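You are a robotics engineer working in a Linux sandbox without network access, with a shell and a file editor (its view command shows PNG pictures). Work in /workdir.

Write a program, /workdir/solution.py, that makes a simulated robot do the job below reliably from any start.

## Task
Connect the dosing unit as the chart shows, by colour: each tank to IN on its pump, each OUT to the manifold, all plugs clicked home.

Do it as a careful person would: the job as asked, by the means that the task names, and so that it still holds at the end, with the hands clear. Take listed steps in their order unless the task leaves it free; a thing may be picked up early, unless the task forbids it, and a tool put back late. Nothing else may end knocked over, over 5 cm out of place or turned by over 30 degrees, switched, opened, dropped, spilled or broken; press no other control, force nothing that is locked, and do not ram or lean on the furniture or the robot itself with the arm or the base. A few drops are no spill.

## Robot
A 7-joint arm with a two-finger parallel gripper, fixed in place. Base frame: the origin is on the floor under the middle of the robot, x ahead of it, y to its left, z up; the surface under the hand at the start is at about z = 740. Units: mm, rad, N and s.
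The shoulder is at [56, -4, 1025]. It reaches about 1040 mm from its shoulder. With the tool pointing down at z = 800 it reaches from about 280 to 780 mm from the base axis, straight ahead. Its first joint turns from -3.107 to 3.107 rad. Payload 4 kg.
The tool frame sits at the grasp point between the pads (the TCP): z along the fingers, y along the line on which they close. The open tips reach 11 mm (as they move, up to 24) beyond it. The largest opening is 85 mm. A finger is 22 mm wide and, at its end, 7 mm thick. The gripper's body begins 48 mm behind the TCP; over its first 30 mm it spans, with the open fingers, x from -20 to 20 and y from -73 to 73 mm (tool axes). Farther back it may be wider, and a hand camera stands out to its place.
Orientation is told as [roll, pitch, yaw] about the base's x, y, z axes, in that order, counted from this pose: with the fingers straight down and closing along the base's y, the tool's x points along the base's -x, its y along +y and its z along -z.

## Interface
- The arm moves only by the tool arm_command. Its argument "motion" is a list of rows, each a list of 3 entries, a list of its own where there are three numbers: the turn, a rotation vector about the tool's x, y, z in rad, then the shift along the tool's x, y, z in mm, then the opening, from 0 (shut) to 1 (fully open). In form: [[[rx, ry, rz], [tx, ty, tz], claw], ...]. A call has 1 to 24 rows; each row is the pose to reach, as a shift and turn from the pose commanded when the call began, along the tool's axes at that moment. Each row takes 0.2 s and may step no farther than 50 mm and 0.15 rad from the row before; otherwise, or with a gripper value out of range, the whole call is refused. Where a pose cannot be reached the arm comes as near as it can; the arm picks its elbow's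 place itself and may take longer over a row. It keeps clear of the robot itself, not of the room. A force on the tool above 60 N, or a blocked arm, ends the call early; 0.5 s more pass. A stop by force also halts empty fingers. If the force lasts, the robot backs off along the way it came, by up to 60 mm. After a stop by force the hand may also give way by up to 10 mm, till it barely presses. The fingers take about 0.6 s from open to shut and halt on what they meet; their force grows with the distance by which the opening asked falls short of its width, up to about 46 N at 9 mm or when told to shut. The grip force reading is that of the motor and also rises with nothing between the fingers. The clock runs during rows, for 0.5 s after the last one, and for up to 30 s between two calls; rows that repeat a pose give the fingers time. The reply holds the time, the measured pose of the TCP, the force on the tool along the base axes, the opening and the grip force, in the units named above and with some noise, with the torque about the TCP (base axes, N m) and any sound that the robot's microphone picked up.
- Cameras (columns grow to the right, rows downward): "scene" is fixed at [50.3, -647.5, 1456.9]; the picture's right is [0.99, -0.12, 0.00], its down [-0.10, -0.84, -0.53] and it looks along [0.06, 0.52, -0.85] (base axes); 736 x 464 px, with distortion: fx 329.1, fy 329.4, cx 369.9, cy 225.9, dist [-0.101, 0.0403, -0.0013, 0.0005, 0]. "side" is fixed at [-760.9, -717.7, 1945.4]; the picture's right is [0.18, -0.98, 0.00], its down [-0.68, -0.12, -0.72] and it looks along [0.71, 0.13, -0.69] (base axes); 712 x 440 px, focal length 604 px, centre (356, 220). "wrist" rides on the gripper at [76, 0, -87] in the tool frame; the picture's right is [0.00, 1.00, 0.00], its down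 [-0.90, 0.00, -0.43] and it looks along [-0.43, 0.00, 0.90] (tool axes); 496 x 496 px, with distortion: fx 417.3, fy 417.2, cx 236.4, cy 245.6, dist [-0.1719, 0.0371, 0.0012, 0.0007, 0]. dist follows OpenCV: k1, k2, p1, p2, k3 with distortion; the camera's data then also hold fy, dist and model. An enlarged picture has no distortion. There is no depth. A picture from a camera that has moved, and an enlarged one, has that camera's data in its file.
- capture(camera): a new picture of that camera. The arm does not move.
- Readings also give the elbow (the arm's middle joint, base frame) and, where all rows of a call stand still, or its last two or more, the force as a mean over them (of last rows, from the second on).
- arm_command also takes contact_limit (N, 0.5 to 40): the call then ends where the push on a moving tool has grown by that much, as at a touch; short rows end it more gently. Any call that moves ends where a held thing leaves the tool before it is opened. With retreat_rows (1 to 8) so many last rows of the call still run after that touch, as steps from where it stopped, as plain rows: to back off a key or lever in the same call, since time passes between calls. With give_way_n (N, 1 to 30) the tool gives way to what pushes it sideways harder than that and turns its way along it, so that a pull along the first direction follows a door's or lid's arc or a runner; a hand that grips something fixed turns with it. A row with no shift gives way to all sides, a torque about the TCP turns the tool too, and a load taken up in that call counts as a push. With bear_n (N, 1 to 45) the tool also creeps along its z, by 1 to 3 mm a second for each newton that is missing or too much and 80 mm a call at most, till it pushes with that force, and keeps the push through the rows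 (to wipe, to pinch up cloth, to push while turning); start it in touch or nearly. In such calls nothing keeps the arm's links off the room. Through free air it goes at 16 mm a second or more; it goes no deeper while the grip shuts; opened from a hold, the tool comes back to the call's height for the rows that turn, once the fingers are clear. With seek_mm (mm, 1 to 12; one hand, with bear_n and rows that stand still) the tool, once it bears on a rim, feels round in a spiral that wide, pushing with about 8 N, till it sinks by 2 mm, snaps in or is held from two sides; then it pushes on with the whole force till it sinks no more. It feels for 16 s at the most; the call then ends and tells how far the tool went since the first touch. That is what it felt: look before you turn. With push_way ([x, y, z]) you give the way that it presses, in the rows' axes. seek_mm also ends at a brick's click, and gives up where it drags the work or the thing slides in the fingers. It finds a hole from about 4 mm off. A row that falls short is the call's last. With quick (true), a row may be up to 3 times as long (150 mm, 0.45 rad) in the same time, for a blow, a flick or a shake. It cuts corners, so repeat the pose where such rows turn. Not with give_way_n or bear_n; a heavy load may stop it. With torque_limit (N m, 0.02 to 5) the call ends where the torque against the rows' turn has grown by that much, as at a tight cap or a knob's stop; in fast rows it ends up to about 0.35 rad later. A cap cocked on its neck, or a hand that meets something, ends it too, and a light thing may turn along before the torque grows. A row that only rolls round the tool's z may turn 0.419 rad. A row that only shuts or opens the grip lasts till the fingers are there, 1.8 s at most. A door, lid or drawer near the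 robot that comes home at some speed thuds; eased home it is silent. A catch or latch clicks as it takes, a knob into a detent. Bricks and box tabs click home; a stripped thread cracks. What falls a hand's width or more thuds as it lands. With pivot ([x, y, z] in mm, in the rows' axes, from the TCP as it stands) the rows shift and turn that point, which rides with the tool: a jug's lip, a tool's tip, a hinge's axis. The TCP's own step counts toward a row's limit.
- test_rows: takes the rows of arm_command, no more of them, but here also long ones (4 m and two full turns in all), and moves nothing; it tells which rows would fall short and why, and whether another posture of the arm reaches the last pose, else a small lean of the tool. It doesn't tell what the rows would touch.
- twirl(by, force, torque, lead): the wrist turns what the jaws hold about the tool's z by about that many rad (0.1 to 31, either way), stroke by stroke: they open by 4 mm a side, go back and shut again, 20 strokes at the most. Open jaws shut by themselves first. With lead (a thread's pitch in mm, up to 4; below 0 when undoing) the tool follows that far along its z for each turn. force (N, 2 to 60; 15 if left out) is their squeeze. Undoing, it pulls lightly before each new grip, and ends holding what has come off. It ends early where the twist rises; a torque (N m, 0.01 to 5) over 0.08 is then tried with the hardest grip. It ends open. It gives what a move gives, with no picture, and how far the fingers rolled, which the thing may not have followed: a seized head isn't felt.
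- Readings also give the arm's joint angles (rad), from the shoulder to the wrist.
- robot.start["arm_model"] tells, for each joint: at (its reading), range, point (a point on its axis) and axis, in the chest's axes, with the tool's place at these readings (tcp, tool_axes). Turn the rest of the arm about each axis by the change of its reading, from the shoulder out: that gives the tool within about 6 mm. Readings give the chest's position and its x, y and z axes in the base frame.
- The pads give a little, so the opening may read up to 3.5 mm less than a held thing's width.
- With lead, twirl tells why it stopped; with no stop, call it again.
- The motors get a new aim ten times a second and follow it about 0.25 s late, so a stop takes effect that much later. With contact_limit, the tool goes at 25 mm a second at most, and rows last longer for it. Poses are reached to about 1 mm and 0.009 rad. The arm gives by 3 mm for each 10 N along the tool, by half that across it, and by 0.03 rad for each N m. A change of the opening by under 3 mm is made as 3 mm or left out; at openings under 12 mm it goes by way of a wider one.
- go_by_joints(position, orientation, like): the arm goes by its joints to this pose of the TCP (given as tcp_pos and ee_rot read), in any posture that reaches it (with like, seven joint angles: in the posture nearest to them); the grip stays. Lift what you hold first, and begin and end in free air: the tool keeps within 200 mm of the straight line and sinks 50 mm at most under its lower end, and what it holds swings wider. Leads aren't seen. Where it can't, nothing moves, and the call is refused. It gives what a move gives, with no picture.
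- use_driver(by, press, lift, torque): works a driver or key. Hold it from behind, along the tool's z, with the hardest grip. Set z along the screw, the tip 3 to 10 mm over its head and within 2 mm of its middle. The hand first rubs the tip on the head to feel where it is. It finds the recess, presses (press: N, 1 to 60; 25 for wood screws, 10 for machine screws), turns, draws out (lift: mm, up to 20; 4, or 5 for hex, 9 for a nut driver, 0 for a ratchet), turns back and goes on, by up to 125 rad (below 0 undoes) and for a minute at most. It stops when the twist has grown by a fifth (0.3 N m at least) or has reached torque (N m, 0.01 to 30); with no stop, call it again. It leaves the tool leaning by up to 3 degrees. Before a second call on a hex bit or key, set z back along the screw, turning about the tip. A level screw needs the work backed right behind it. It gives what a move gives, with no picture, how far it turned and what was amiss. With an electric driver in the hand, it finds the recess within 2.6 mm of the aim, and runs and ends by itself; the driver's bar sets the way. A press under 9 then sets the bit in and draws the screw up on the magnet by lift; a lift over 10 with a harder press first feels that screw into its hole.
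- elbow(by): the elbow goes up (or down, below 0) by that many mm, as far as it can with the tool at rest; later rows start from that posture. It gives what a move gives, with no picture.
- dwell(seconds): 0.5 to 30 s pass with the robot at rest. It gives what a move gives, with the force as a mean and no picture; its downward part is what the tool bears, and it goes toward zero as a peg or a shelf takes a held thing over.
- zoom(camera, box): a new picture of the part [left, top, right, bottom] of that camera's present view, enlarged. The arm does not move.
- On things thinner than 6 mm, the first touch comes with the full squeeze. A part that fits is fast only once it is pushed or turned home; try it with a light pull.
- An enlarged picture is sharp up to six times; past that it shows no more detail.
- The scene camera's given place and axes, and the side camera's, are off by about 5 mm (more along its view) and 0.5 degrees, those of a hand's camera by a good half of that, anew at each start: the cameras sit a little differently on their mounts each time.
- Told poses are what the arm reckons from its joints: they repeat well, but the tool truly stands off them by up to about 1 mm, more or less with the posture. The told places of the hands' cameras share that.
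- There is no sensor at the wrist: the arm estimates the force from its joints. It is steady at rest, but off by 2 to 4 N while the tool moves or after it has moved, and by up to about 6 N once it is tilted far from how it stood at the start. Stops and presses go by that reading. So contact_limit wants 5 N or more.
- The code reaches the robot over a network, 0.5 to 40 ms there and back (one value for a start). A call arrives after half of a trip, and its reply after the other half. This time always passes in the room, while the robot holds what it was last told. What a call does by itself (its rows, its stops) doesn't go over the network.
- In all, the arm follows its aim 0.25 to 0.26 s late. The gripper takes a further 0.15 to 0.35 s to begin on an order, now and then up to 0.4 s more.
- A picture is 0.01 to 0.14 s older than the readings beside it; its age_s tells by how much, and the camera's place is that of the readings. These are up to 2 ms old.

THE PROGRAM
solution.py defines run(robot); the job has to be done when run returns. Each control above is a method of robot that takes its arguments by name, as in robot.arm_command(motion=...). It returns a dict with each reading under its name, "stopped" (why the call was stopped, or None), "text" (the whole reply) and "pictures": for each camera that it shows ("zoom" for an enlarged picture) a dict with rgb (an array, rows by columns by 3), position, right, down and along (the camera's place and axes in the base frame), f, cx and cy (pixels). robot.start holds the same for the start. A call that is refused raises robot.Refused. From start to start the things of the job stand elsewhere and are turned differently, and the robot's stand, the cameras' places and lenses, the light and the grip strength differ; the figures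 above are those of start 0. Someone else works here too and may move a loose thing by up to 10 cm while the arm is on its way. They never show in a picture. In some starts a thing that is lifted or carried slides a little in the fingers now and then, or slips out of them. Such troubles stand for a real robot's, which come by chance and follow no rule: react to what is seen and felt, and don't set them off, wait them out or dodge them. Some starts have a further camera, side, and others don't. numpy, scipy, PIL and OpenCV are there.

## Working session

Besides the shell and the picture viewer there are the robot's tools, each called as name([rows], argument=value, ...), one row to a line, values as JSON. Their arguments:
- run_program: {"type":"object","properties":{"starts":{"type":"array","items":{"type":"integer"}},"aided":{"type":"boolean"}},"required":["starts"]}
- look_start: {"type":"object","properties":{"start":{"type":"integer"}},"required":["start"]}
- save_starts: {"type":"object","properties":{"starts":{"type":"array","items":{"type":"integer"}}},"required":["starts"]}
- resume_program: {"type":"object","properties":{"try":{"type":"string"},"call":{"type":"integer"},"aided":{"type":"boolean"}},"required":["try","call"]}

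Start 0 reads:
clock: 0.0
tcp_pos: [209.8, -312.4, 1190.1]
ee_rot: [-0.002, -0.002, -0.002]
force: [0.0, 0.0, 0.0]
ft_torque: [0.0, 0.0, 0.0]
grip_width: 85.3
grasp_force: 0.2
joint angles: [-0.824, 0.082, 0.346, 1.314, -0.028, 1.747, -1.981]
elbow: [81.0, -31.0, 1443.9]
chest position: [-0.1, -0.1, 1024.9]
chest axes: [[1.0, -0.0002, 0.0], [0.0002, 1.0, 0.0], [0.0, 0.0, 1.0]]
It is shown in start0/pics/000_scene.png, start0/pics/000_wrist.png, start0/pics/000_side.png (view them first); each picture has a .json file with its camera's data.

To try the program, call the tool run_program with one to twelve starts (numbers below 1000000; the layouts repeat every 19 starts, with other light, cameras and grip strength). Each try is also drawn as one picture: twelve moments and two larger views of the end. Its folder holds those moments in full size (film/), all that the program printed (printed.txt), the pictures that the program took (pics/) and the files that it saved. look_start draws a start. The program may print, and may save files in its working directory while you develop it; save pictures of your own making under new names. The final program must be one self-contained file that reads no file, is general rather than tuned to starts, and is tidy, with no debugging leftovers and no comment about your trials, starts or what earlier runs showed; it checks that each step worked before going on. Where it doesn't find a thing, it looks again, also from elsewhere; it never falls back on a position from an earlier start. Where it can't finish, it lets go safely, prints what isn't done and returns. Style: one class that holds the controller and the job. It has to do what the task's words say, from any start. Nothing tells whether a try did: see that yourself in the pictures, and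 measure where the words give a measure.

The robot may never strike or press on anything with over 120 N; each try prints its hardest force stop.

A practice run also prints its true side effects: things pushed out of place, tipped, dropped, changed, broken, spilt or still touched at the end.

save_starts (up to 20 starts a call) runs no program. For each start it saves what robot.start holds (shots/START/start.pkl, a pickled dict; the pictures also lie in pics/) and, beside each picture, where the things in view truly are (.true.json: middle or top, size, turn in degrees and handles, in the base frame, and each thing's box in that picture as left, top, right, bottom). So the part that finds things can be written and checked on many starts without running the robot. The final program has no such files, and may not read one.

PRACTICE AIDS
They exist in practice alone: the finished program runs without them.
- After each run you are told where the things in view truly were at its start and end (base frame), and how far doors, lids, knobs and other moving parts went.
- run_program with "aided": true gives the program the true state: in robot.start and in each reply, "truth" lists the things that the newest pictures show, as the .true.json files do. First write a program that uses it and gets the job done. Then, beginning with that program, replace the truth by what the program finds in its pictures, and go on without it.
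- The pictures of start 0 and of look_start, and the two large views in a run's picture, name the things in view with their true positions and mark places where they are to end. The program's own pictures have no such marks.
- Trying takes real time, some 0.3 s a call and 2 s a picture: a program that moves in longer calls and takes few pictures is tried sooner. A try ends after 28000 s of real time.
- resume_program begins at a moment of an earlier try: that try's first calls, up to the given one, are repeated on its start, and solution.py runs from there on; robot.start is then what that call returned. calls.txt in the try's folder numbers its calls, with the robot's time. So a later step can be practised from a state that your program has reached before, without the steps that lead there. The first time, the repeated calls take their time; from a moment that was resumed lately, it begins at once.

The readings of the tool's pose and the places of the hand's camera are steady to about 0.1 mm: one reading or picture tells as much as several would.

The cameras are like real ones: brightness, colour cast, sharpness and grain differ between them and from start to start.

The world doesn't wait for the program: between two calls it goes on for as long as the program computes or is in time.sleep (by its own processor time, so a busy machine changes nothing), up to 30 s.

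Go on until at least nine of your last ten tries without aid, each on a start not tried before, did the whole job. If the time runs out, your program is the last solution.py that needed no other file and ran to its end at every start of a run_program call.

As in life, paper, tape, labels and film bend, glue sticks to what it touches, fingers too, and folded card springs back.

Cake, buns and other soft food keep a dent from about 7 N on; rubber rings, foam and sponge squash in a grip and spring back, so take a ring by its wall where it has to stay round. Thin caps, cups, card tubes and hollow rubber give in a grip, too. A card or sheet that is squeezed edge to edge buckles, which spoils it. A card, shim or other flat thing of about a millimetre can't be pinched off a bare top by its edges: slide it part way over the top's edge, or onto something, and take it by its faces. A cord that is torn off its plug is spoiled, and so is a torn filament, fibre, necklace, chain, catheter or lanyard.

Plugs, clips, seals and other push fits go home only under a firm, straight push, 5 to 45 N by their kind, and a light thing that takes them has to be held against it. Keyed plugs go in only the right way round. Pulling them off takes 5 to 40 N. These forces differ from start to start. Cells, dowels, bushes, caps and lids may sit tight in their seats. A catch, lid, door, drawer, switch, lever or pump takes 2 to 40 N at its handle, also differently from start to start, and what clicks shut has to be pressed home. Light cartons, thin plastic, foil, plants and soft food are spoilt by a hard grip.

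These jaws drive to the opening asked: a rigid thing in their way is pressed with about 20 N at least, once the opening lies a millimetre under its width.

```bash
cd /workdir; ls -laR . | head -50; cat start0/pics/*.json; nproc; free -g; python3 -c "import cv2, numpy, scipy; print(cv2.__version__, numpy.__version__, scipy.__version__)"
```

```text
.:
total 16
drwxr-xr-x  4 agent agent 4096 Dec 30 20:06 .
drwxr-xr-x 22 root  root  4096 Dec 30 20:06 ..
drwxr-xr-x  2 agent agent 4096 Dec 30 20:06 pics
drwxr-xr-x  3 agent agent 4096 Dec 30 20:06 start0

./pics:
total 8
drwxr-xr-x 2 agent agent 4096 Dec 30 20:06 .
drwxr-xr-x 4 agent agent 4096 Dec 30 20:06 ..

./start0:
total 12
drwxr-xr-x 3 agent agent 4096 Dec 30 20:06 .
drwxr-xr-x 4 agent agent 4096 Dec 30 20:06 ..
drwxr-xr-x 2 agent agent 4096 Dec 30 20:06 pics

./start0/pics:
total 1448
drwxr-xr-x 2 agent agent   4096 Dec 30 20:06 .
drwxr-xr-x 3 agent agent   4096 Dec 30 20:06 ..
-rw-r--r-- 1 agent agent    273 Jan  1  1970 000_scene.json
-rw-r--r-- 1 agent agent 541689 Jan  1  1970 000_scene.png
-rw-r--r-- 1 agent agent    196 Jan  1  1970 000_side.json
-rw-r--r-- 1 agent agent 521400 Jan  1  1970 000_side.png
-rw-r--r-- 1 agent agent    273 Jan  1  1970 000_wrist.json
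-rw-r--r-- 1 agent agent 391014 Jan  1  1970 000_wrist.png
{"position": [50.3, -647.5, 1456.9], "right": [0.993, -0.1184, 0.0], "down": [-0.1005, -0.8429, -0.5286], "along": [0.0626, 0.5249, -0.8489], "f": 329.1, "cx": 369.9, "cy": 225.9, "fy": 329.4, "dist": [-0.101, 0.0403, -0.0013, 0.0005, 0], "model": "radial", "age_s": 0.035}{"position": [-760.9, -717.7, 1945.4], "right": [0.1802, -0.9836, 0.0], "down": [-0.6814, -0.1249, -0.7212], "along": [0.7094, 0.13, -0.6928], "f": 604.4, "cx": 356.0, "cy": 220.0, "age_s": 0.044}{"position": [133.4, -312.0, 1277.6], "right": [0.0019, 1.0, -0.0018], "down": [0.9019, -0.001, 0.4321], "along": [0.4321, -0.0025, -0.9019], "f": 417.3, "cx": 236.4, "cy": 245.6, "fy": 417.2, "dist": [-0.1719, 0.0371, 0.0012, 0.0007, 0], "model": "radial", "age_s": 0.039}2
               total        used        free      shared  buff/cache   available
Mem:               3           0           3           0           0           3
Swap:              0           0           0
4.12.0 2.3.5 1.16.1
```

View /workdir/start0/pics/000_scene.png

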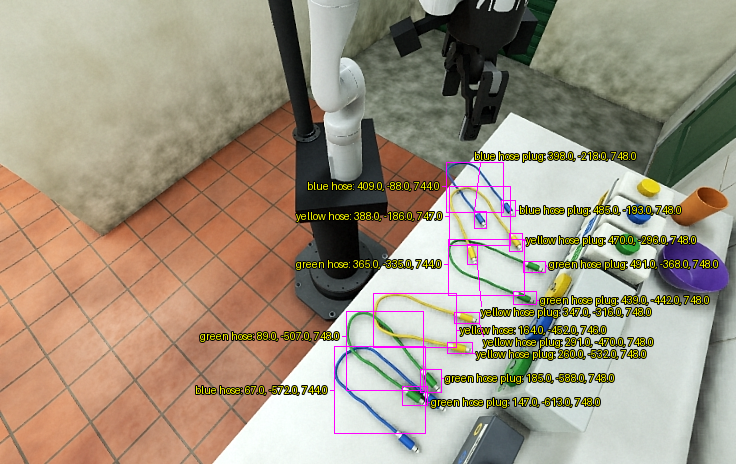

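View /workdir/start0/pics/000_wrist.png

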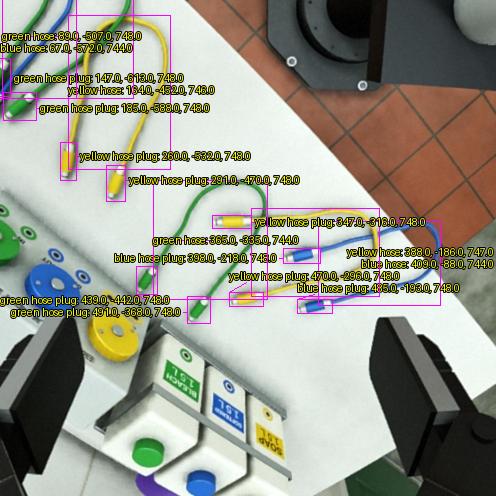

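View /workdir/start0/pics/000_side.png

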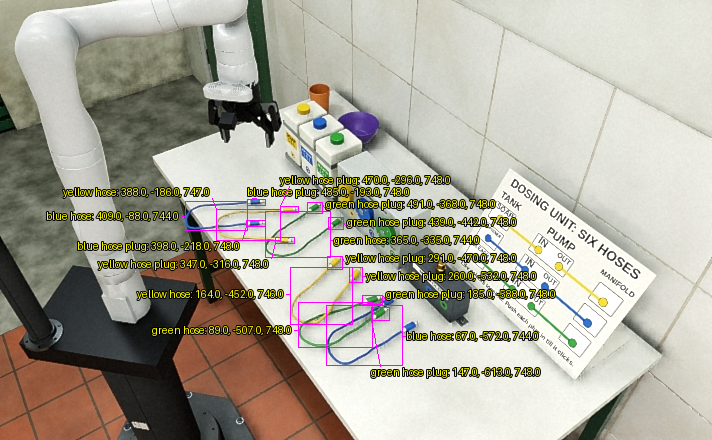

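save_starts(starts=[0,1,2,3,4,5,6,7,8,9,10,11,12,13,14,15,16,17,18])

```text
shots/0: start.pkl, pics/000_scene.true.json, pics/000_wrist.true.json, pics/000_side.true.json
shots/1: start.pkl, pics/000_scene.true.json, pics/000_wrist.true.json, pics/000_side.true.json
shots/2: start.pkl, pics/000_scene.true.json, pics/000_wrist.true.json, pics/000_side.true.json
shots/3: start.pkl, pics/000_scene.true.json, pics/000_wrist.true.json, pics/000_side.true.json
shots/4: start.pkl, pics/000_scene.true.json, pics/000_wrist.true.json, pics/000_side.true.json
shots/5: start.pkl, pics/000_scene.true.json, pics/000_wrist.true.json, pics/000_side.true.json
shots/6: start.pkl, pics/000_scene.true.json, pics/000_wrist.true.json, pics/000_side.true.json
shots/7: start.pkl, pics/000_scene.true.json, pics/000_wrist.true.json, pics/000_side.true.json
shots/8: start.pkl, pics/000_scene.true.json, pics/000_wrist.true.json, pics/000_side.true.json
shots/9: start.pkl, pics/000_scene.true.json, pics/000_wrist.true.json, pics/000_side.true.json
shots/10: start.pkl, pics/000_scene.true.json, pics/000_wrist.true.json, pics/000_side.true.json
shots/11: start.pkl, pics/000_scene.true.json, pics/000_wrist.true.json, pics/000_side.true.json
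shots/12: start.pkl, pics/000_scene.true.json, pics/000_wrist.true.json, pics/000_side.true.json
shots/13: start.pkl, pics/000_scene.true.json, pics/000_wrist.true.json, pics/000_side.true.json
shots/14: start.pkl, pics/000_scene.true.json, pics/000_wrist.true.json, pics/000_side.true.json
shots/15: start.pkl, pics/000_scene.true.json, pics/000_wrist.true.json, pics/000_side.true.json
shots/16: start.pkl, pics/000_scene.true.json, pics/000_wrist.true.json, pics/000_side.true.json
shots/17: start.pkl, pics/000_scene.true.json, pics/000_wrist.true.json, pics/000_side.true.json
shots/18: start.pkl, pics/000_scene.true.json, pics/000_wrist.true.json, pics/000_side.true.json
```

```bash
cd /workdir; ls -la shots/0 shots/0/pics; cat shots/0/pics/000_side.true.json; echo; python3 -c "
import pickle
d=pickle.load(open('shots/0/start.pkl','rb'))
for k,v in d.items():
    if k=='pictures':
        for c,p in v.items(): print(c,{a:(b.shape if hasattr(b,'shape') and b.ndim>1 else b) for a,b in p.items()})
    else: print(k,v)
"
```

```text
shots/0:
total 2656
drwxr-xr-x  3 agent agent    4096 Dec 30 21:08 .
drwxr-xr-x 21 agent agent    4096 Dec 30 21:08 ..
drwxr-xr-x  2 agent agent    4096 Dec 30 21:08 pics
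-rw-r--r--  1 agent agent 2705667 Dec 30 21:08 start.pkl

shots/0/pics:
total 1444
drwxr-xr-x 2 agent agent   4096 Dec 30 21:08 .
drwxr-xr-x 3 agent agent   4096 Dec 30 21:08 ..
-rw-r--r-- 1 agent agent    273 Jan  1  1970 000_scene.json
-rw-r--r-- 1 agent agent 539245 Jan  1  1970 000_scene.png
-rw-r--r-- 1 agent agent   3061 Jan  1  1970 000_scene.true.json
-rw-r--r-- 1 agent agent    196 Jan  1  1970 000_side.json
-rw-r--r-- 1 agent agent 521467 Jan  1  1970 000_side.png
-rw-r--r-- 1 agent agent   3061 Jan  1  1970 000_side.true.json
-rw-r--r-- 1 agent agent    273 Jan  1  1970 000_wrist.json
-rw-r--r-- 1 agent agent 379901 Jan  1  1970 000_wrist.png
-rw-r--r-- 1 agent agent   3045 Jan  1  1970 000_wrist.true.json
{"time_s": 0.0, "things": [{"name": "blue hose", "centre": [409.0, -88.0, 744.0], "corners": [[354.0, -33.0, 742.0], [392.0, -195.0, 748.0], [478.0, -170.0, 748.0], [424.0, -18.0, 743.0]], "top_z": 748.0, "box": [185, 201, 247, 230]}, {"name": "blue hose plug", "centre": [485.0, -193.0, 748.0], "size": [16.0, 16.0, 52.0], "yaw": -164.0, "tilt": 90, "foot_top_z": [740.0, 756.0], "box": [247, 199, 265, 205]}, {"name": "blue hose plug", "centre": [398.0, -218.0, 748.0], "size": [16.0, 16.0, 52.0], "yaw": -165.0, "tilt": 90, "foot_top_z": [740.0, 756.0], "box": [246, 220, 265, 226]}, {"name": "yellow hose", "centre": [388.0, -186.0, 747.0], "corners": [[339.0, -134.0, 749.0], [345.0, -292.0, 749.0], [464.0, -273.0, 748.0], [412.0, -118.0, 746.0]], "top_z": 749.0, "box": [216, 209, 280, 240]}, {"name": "yellow hose plug", "centre": [470.0, -296.0, 748.0], "size": [16.0, 16.0, 52.0], "yaw": -165.0, "tilt": 90, "foot_top_z": [739.0, 756.0], "box": [280, 206, 298, 212]}, {"name": "yellow hose plug", "centre": [347.0, -316.0, 748.0], "size": [16.0, 16.0, 52.0], "yaw":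 -176.0, "tilt": 88, "foot_top_z": [739.0, 758.0], "box": [275, 237, 294, 243]}, {"name": "green hose", "centre": [365.0, -335.0, 744.0], "corners": [[317.0, -272.0, 743.0], [293.0, -327.0, 743.0], [419.0, -429.0, 748.0], [471.0, -355.0, 748.0]], "top_z": 748.0, "box": [265, 211, 330, 257]}, {"name": "green hose plug", "centre": [491.0, -368.0, 748.0], "size": [16.0, 16.0, 52.0], "yaw": -125.0, "tilt": 90, "foot_top_z": [740.0, 756.0], "box": [307, 202, 322, 213]}, {"name": "green hose plug", "centre": [439.0, -442.0, 748.0], "size": [16.0, 16.0, 52.0], "yaw": -125.0, "tilt": 90, "foot_top_z": [740.0, 756.0], "box": [328, 217, 343, 229]}, {"name": "yellow hose", "centre": [164.0, -452.0, 746.0], "corners": [[114.0, -397.0, 743.0], [92.0, -462.0, 746.0], [237.0, -524.0, 750.0], [270.0, -459.0, 748.0]], "top_z": 750.0, "box": [290, 267, 352, 324]}, {"name": "yellow hose plug", "centre": [291.0, -470.0, 748.0], "size": [16.0, 16.0, 52.0], "yaw": -117.0, "tilt": 90, "foot_top_z": [740.0, 756.0], "box": [327, 256, 342, 269]}, {"name": "yellow hose plug", "centre": [260.0, -532.0, 748.0], "size": [16.0, 16.0, 52.0], "yaw": -110.0, "tilt": 87, "foot_top_z": [738.0, 759.0], "box": [349, 267, 362, 282]}, {"name": "green hose", "centre": [89.0, -507.0, 748.0], "corners": [[64.0, -432.0, 754.0], [24.0, -476.0, 752.0], [128.0, -597.0, 748.0], [172.0, -568.0, 748.0]], "top_z": 754.0, "box": [298, 302, 372, 347]}, {"name": "green hose plug", "centre": [185.0, -588.0, 748.0], "size": [16.0, 16.0, 52.0], "yaw": -148.0, "tilt": 90, "foot_top_z": [740.0, 756.0], "box": [362, 295, 382, 304]}, {"name": "green hose plug", "centre": [147.0, -613.0, 748.0], "size": [16.0, 16.0, 52.0], "yaw": -131.0, "tilt": 90, "foot_top_z": [740.0, 756.0], "box": [371, 307, 389, 320]}, {"name": "blue hose", "centre":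 [67.0, -572.0, 744.0], "corners": [[47.0, -504.0, 743.0], [-8.0, -550.0, 743.0], [103.0, -673.0, 748.0], [168.0, -611.0, 748.0]], "top_z": 748.0, "box": [326, 305, 402, 365]}]}
stopped None
text clock: 0.0
tcp_pos: [209.8, -312.4, 1190.1]
ee_rot: [-0.002, -0.002, -0.002]
force: [0.0, 0.0, 0.0]
ft_torque: [0.0, 0.0, 0.0]
grip_width: 85.3
grasp_force: 0.2
joint angles: [-0.824, 0.082, 0.346, 1.314, -0.028, 1.747, -1.981]
elbow: [81.0, -31.0, 1443.9]
chest position: [-0.1, -0.1, 1024.9]
chest axes: [[1.0, -0.0002, 0.0], [0.0002, 1.0, 0.0], [0.0, 0.0, 1.0]]
clock 0.0
tcp_pos [209.8, -312.4, 1190.1]
ee_rot [-0.002, -0.002, -0.002]
force [0.0, 0.0, 0.0]
ft_torque [0.0, 0.0, 0.0]
grip_width 85.3
grasp_force 0.2
joint angles [-0.824, 0.082, 0.346, 1.314, -0.028, 1.747, -1.981]
elbow [81.0, -31.0, 1443.9]
chest position [-0.1, -0.1, 1024.9]
chest axes [[1.0, -0.0002, 0.0], [0.0002, 1.0, 0.0], [0.0, 0.0, 1.0]]
scene {'position': array([  50.3, -647.5, 1456.9]), 'right': array([ 0.993 , -0.1184,  0.    ]), 'down': array([-0.1005, -0.8429, -0.5286]), 'along': array([ 0.0626,  0.5249, -0.8489]), 'f': 329.1, 'cx': 369.9, 'cy': 225.9, 'fy': 329.4, 'dist': array([-0.101 ,  0.0403, -0.0013,  0.0005,  0.    ]), 'model': 'radial', 'age_s': 0.035, 'rgb': (464, 736, 3)}
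wrist {'position': array([ 133.4, -312. , 1277.6]), 'right': array([ 0.0019,  1.    , -0.0018]), 'down': array([ 0.9019, -0.001 ,  0.4321]), 'along': array([ 0.4321, -0.0025, -0.9019]), 'f': 417.3, 'cx': 236.4, 'cy': 245.6, 'fy': 417.2, 'dist': array([-0.1719,  0.0371,  0.0012,  0.0007,  0.    ]), 'model': 'radial', 'age_s': 0.039, 'rgb': (496, 496, 3)}
side {'position': array([-760.9, -717.7, 1945.4]), 'right': array([ 0.1802, -0.9836,  0.    ]), 'down': array([-0.6814, -0.1249, -0.7212]), 'along': array([ 0.7094,  0.13  , -0.6928]), 'f': 604.4, 'cx': 356.0, 'cy': 220.0, 'age_s': 0.044, 'rgb': (440, 712, 3)}
arm_model {'at': [-0.8231, 0.08168, 0.34523, 1.31493, -0.02827, 1.74742, -1.98043], 'range': [[-3.05433, 3.05433], [-2.19911, 2.19911], [-3.05433, 3.05433], [0.03491, 2.53073], [-3.05433, 3.05433], [-2.04204, 2.04204], [-3.05433, 3.05433]], 'point': [[60.0, 0.0, -128.4], [56.1, -3.7, 0.0], [63.1, -20.6, 209.7], [80.6, -30.7, 419.2], [167.9, -216.4, 456.1], [209.5, -312.0, 474.9], [209.8, -312.2, 307.5]], 'axis': [[0.0, 0.0, 1.0], [0.7333, 0.6799, 0.0], [-0.0555, 0.0598, -0.9967], [0.9193, 0.3926, -0.0276], [-0.391, 0.9031, -0.1779], [0.9177, 0.3973, 0.0002], [-0.001, 0.0019, 1.0]], 'slides': [False, False, False, False, False, False, False], 'tcp': [210.0, -312.5, 165.4], 'tool_axes': [[-1.0, 0.001, -0.001], [0.001, 1.0, -0.0019], [0.001, -0.0019, -1.0]]}
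```

```bash
cd /workdir; mkdir -p dev; cat > dev/mont.py <<'E'
import pickle,numpy as np,cv2
for cam in ['scene','side','wrist']:
    ims=[]
    for s in range(19):
        d=pickle.load(open(f'shots/{s}/start.pkl','rb'))
        if cam=='scene': print(s,list(d['pictures']),d['tcp_pos'],d['ee_rot'],d['joint angles'], d['pictures']['scene']['position'], d['chest position'], d['pictures']['wrist']['f'], d['pictures']['wrist'].get('dist'))
        im=d['pictures'][cam]['rgb'].copy()
        cv2.putText(im,str(s),(10,30),0,1,(255,0,0),2)
        ims.append(im)
    for k in range(0,19,6):
        g=ims[k:k+6]
        h=max(i.shape[0] for i in g); w=max(i.shape[1] for i in g)
        M=np.zeros((h*2,w*3,3),np.uint8)
        for j,i in enumerate(g): M[(j//3)*h:(j//3)*h+i.shape[0],(j%3)*w:(j%3)*w+i.shape[1]]=i
        cv2.imwrite(f'dev/m_{cam}_{k}.png',M[...,::-1])
E
python3 dev/mont.py
```

```text
0 ['scene', 'wrist', 'side'] [209.8, -312.4, 1190.1] [-0.002, -0.002, -0.002] [-0.824, 0.082, 0.346, 1.314, -0.028, 1.747, -1.981] [  50.3 -647.5 1456.9] [-0.1, -0.1, 1024.9] 417.3 [-0.1719  0.0371  0.0012  0.0007  0.    ]
1 ['scene', 'wrist', 'side'] [347.3, -145.4, 1191.3] [0.0, -0.001, 0.0] [-0.012, 0.017, 0.478, 1.377, -0.009, 1.747, -2.655] [ 220.6 -646.8 1456.9] [0.0, -0.2, 1024.7] 417.3 [-0.1719  0.0371  0.0012  0.0007  0.    ]
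2 ['scene', 'wrist', 'side'] [111.0, 359.5, 1142.9] [0.0, 0.0, 0.002] [1.426, 0.115, 0.0, 1.424, 0.0, 1.6, 1.716] [ 399.   498.6 1457.9] [-0.2, 0.0, 1024.7] 417.3 [-0.1719  0.0371  0.0012  0.0007  0.    ]
3 ['scene', 'wrist', 'side'] [250.3, 280.9, 1207.0] [0.002, -0.002, 0.0] [1.056, 0.075, 0.096, 1.264, -0.007, 1.801, 2.18] [  55.1 -643.8 1296.9] [-0.2, -0.0, 1024.7] 417.3 [-0.1719  0.0371  0.0012  0.0007  0.    ]
4 ['scene', 'wrist', 'side'] [458.5, -36.0, 1124.4] [0.0, 0.0, 0.0] [0.843, 0.572, 1.682, 1.405, -0.581, 1.77, -2.412] [ 219.4  498.2 1458. ] [0.2, 0.0, 1024.8] 417.3 [-0.1719  0.0371  0.0012  0.0007  0.    ]
5 ['scene', 'wrist', 'side'] [238.3, 290.8, 1188.6] [0.0, 0.0, 0.0] [0.991, 0.075, -0.028, 1.323, 0.002, 1.742, 2.122] [ 398.5 -647.3 1459.2] [0.0, 0.1, 1024.7] 417.3 [-0.1719  0.0371  0.0012  0.0007  0.    ]
6 ['scene', 'wrist', 'side'] [217.8, 307.4, 1155.8] [0.0, 0.0, 0.002] [1.063, 0.077, -0.033, 1.428, 0.003, 1.637, 2.047] [ 398.9 -497.5 1458.7] [-0.1, 0.0, 1024.8] 417.3 [-0.1719  0.0371  0.0012  0.0007  0.    ]
7 ['scene', 'wrist', 'side'] [487.0, 243.9, 1105.8] [0.002, -0.002, -0.002] [0.314, 0.461, -0.363, 1.098, 0.159, 1.606, 2.503] [  50.9  498.4 1457.5] [0.1, -0.1, 1024.8] 417.3 [-0.1719  0.0371  0.0012  0.0007  0.    ]
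8 ['scene', 'wrist', 'side'] [398.2, 229.9, 1118.1] [0.0, 0.0, 0.0] [0.415, 0.239, -0.241, 1.36, 0.058, 1.55, 2.492] [  52.3  498.5 1298.8] [0.0, -0.1, 1024.8] 417.3 [-0.1719  0.0371  0.0012  0.0007  0.    ]
9 ['scene', 'wrist', 'side'] [347.4, -145.0, 1187.7] [0.002, -0.003, -0.001] [0.012, 0.016, 0.503, 1.391, -0.01, 1.735, -2.656] [  52.5  499.2 1298.6] [0.1, 0.0, 1024.7] 417.3 [-0.1719  0.0371  0.0012  0.0007  0.    ]
10 ['scene', 'wrist', 'side'] [412.1, 165.3, 1197.5] [0.0, 0.0, 0.0] [0.07, 0.232, -0.515, 1.138, 0.117, 1.799, 2.595] [ 220.   648.  1458.1] [0.2, -0.3, 1024.7] 417.3 [-0.1719  0.0371  0.0012  0.0007  0.    ]
11 ['scene', 'wrist', 'side'] [346.4, -147.1, 1200.8] [0.002, 0.0, 0.002] [0.007, 0.023, 0.51, 1.342, -0.012, 1.78, -2.642] [  51.9 -498.3 1458.6] [0.1, -0.1, 1024.7] 417.3 [-0.1719  0.0371  0.0012  0.0007  0.    ]
12 ['scene', 'wrist', 'side'] [369.9, 67.0, 1186.5] [0.0, 0.0, 0.002] [1.95, -0.279, 1.356, 1.421, 0.279, 1.773, 2.597] [ 222.1  648.3 1458.7] [-0.1, 0.0, 1024.9] 417.3 [-0.1719  0.0371  0.0012  0.0007  0.    ]
13 ['scene', 'wrist', 'side'] [334.7, -172.4, 1178.5] [-0.002, 0.002, -0.002] [-0.374, 0.024, 0.197, 1.41, -0.003, 1.707, -2.573] [  52.2  496.6 1298. ] [-0.1, 0.0, 1024.8] 417.3 [-0.1719  0.0371  0.0012  0.0007  0.    ]
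14 ['scene', 'wrist', 'side'] [368.9, 75.5, 1205.2] [0.0, -0.002, 0.0] [1.936, -0.18, 1.454, 1.353, 0.185, 1.805, 2.702] [  52.1 -498.3 1458.7] [0.1, -0.1, 1024.9] 417.3 [-0.1719  0.0371  0.0012  0.0007  0.    ]
15 ['scene', 'wrist', 'side'] [355.8, -292.1, 1106.5] [-0.003, 0.0, 0.002] [-0.422, 0.25, 0.483, 1.398, -0.112, 1.52, -2.243] [ 399.4  497.5 1298.6] [0.1, -0.1, 1024.8] 417.3 [-0.1719  0.0371  0.0012  0.0007  0.    ]
16 ['scene', 'wrist', 'side'] [306.2, 218.4, 1201.7] [0.0, 0.0, 0.0] [0.724, 0.052, 0.003, 1.306, 0.0, 1.784, 2.419] [ 401.1 -647.5 1458.7] [0.1, -0.1, 1024.9] 417.3 [-0.1719  0.0371  0.0012  0.0007  0.    ]
17 ['scene', 'wrist', 'side'] [389.1, 244.5, 1111.0] [0.002, -0.001, 0.0] [0.511, 0.236, -0.164, 1.382, 0.038, 1.525, 2.468] [  50.7  498.1 1458.1] [0.1, -0.2, 1024.8] 417.3 [-0.1719  0.0371  0.0012  0.0007  0.    ]
18 ['scene', 'wrist', 'side'] [365.6, 274.5, 1175.6] [-0.002, 0.0, 0.002] [0.689, 0.244, -0.056, 1.161, 0.014, 1.738, 2.402] [  51.7  499.7 1457.9] [0.1, -0.1, 1024.9] 417.3 [-0.1719  0.0371  0.0012  0.0007  0.    ]
```

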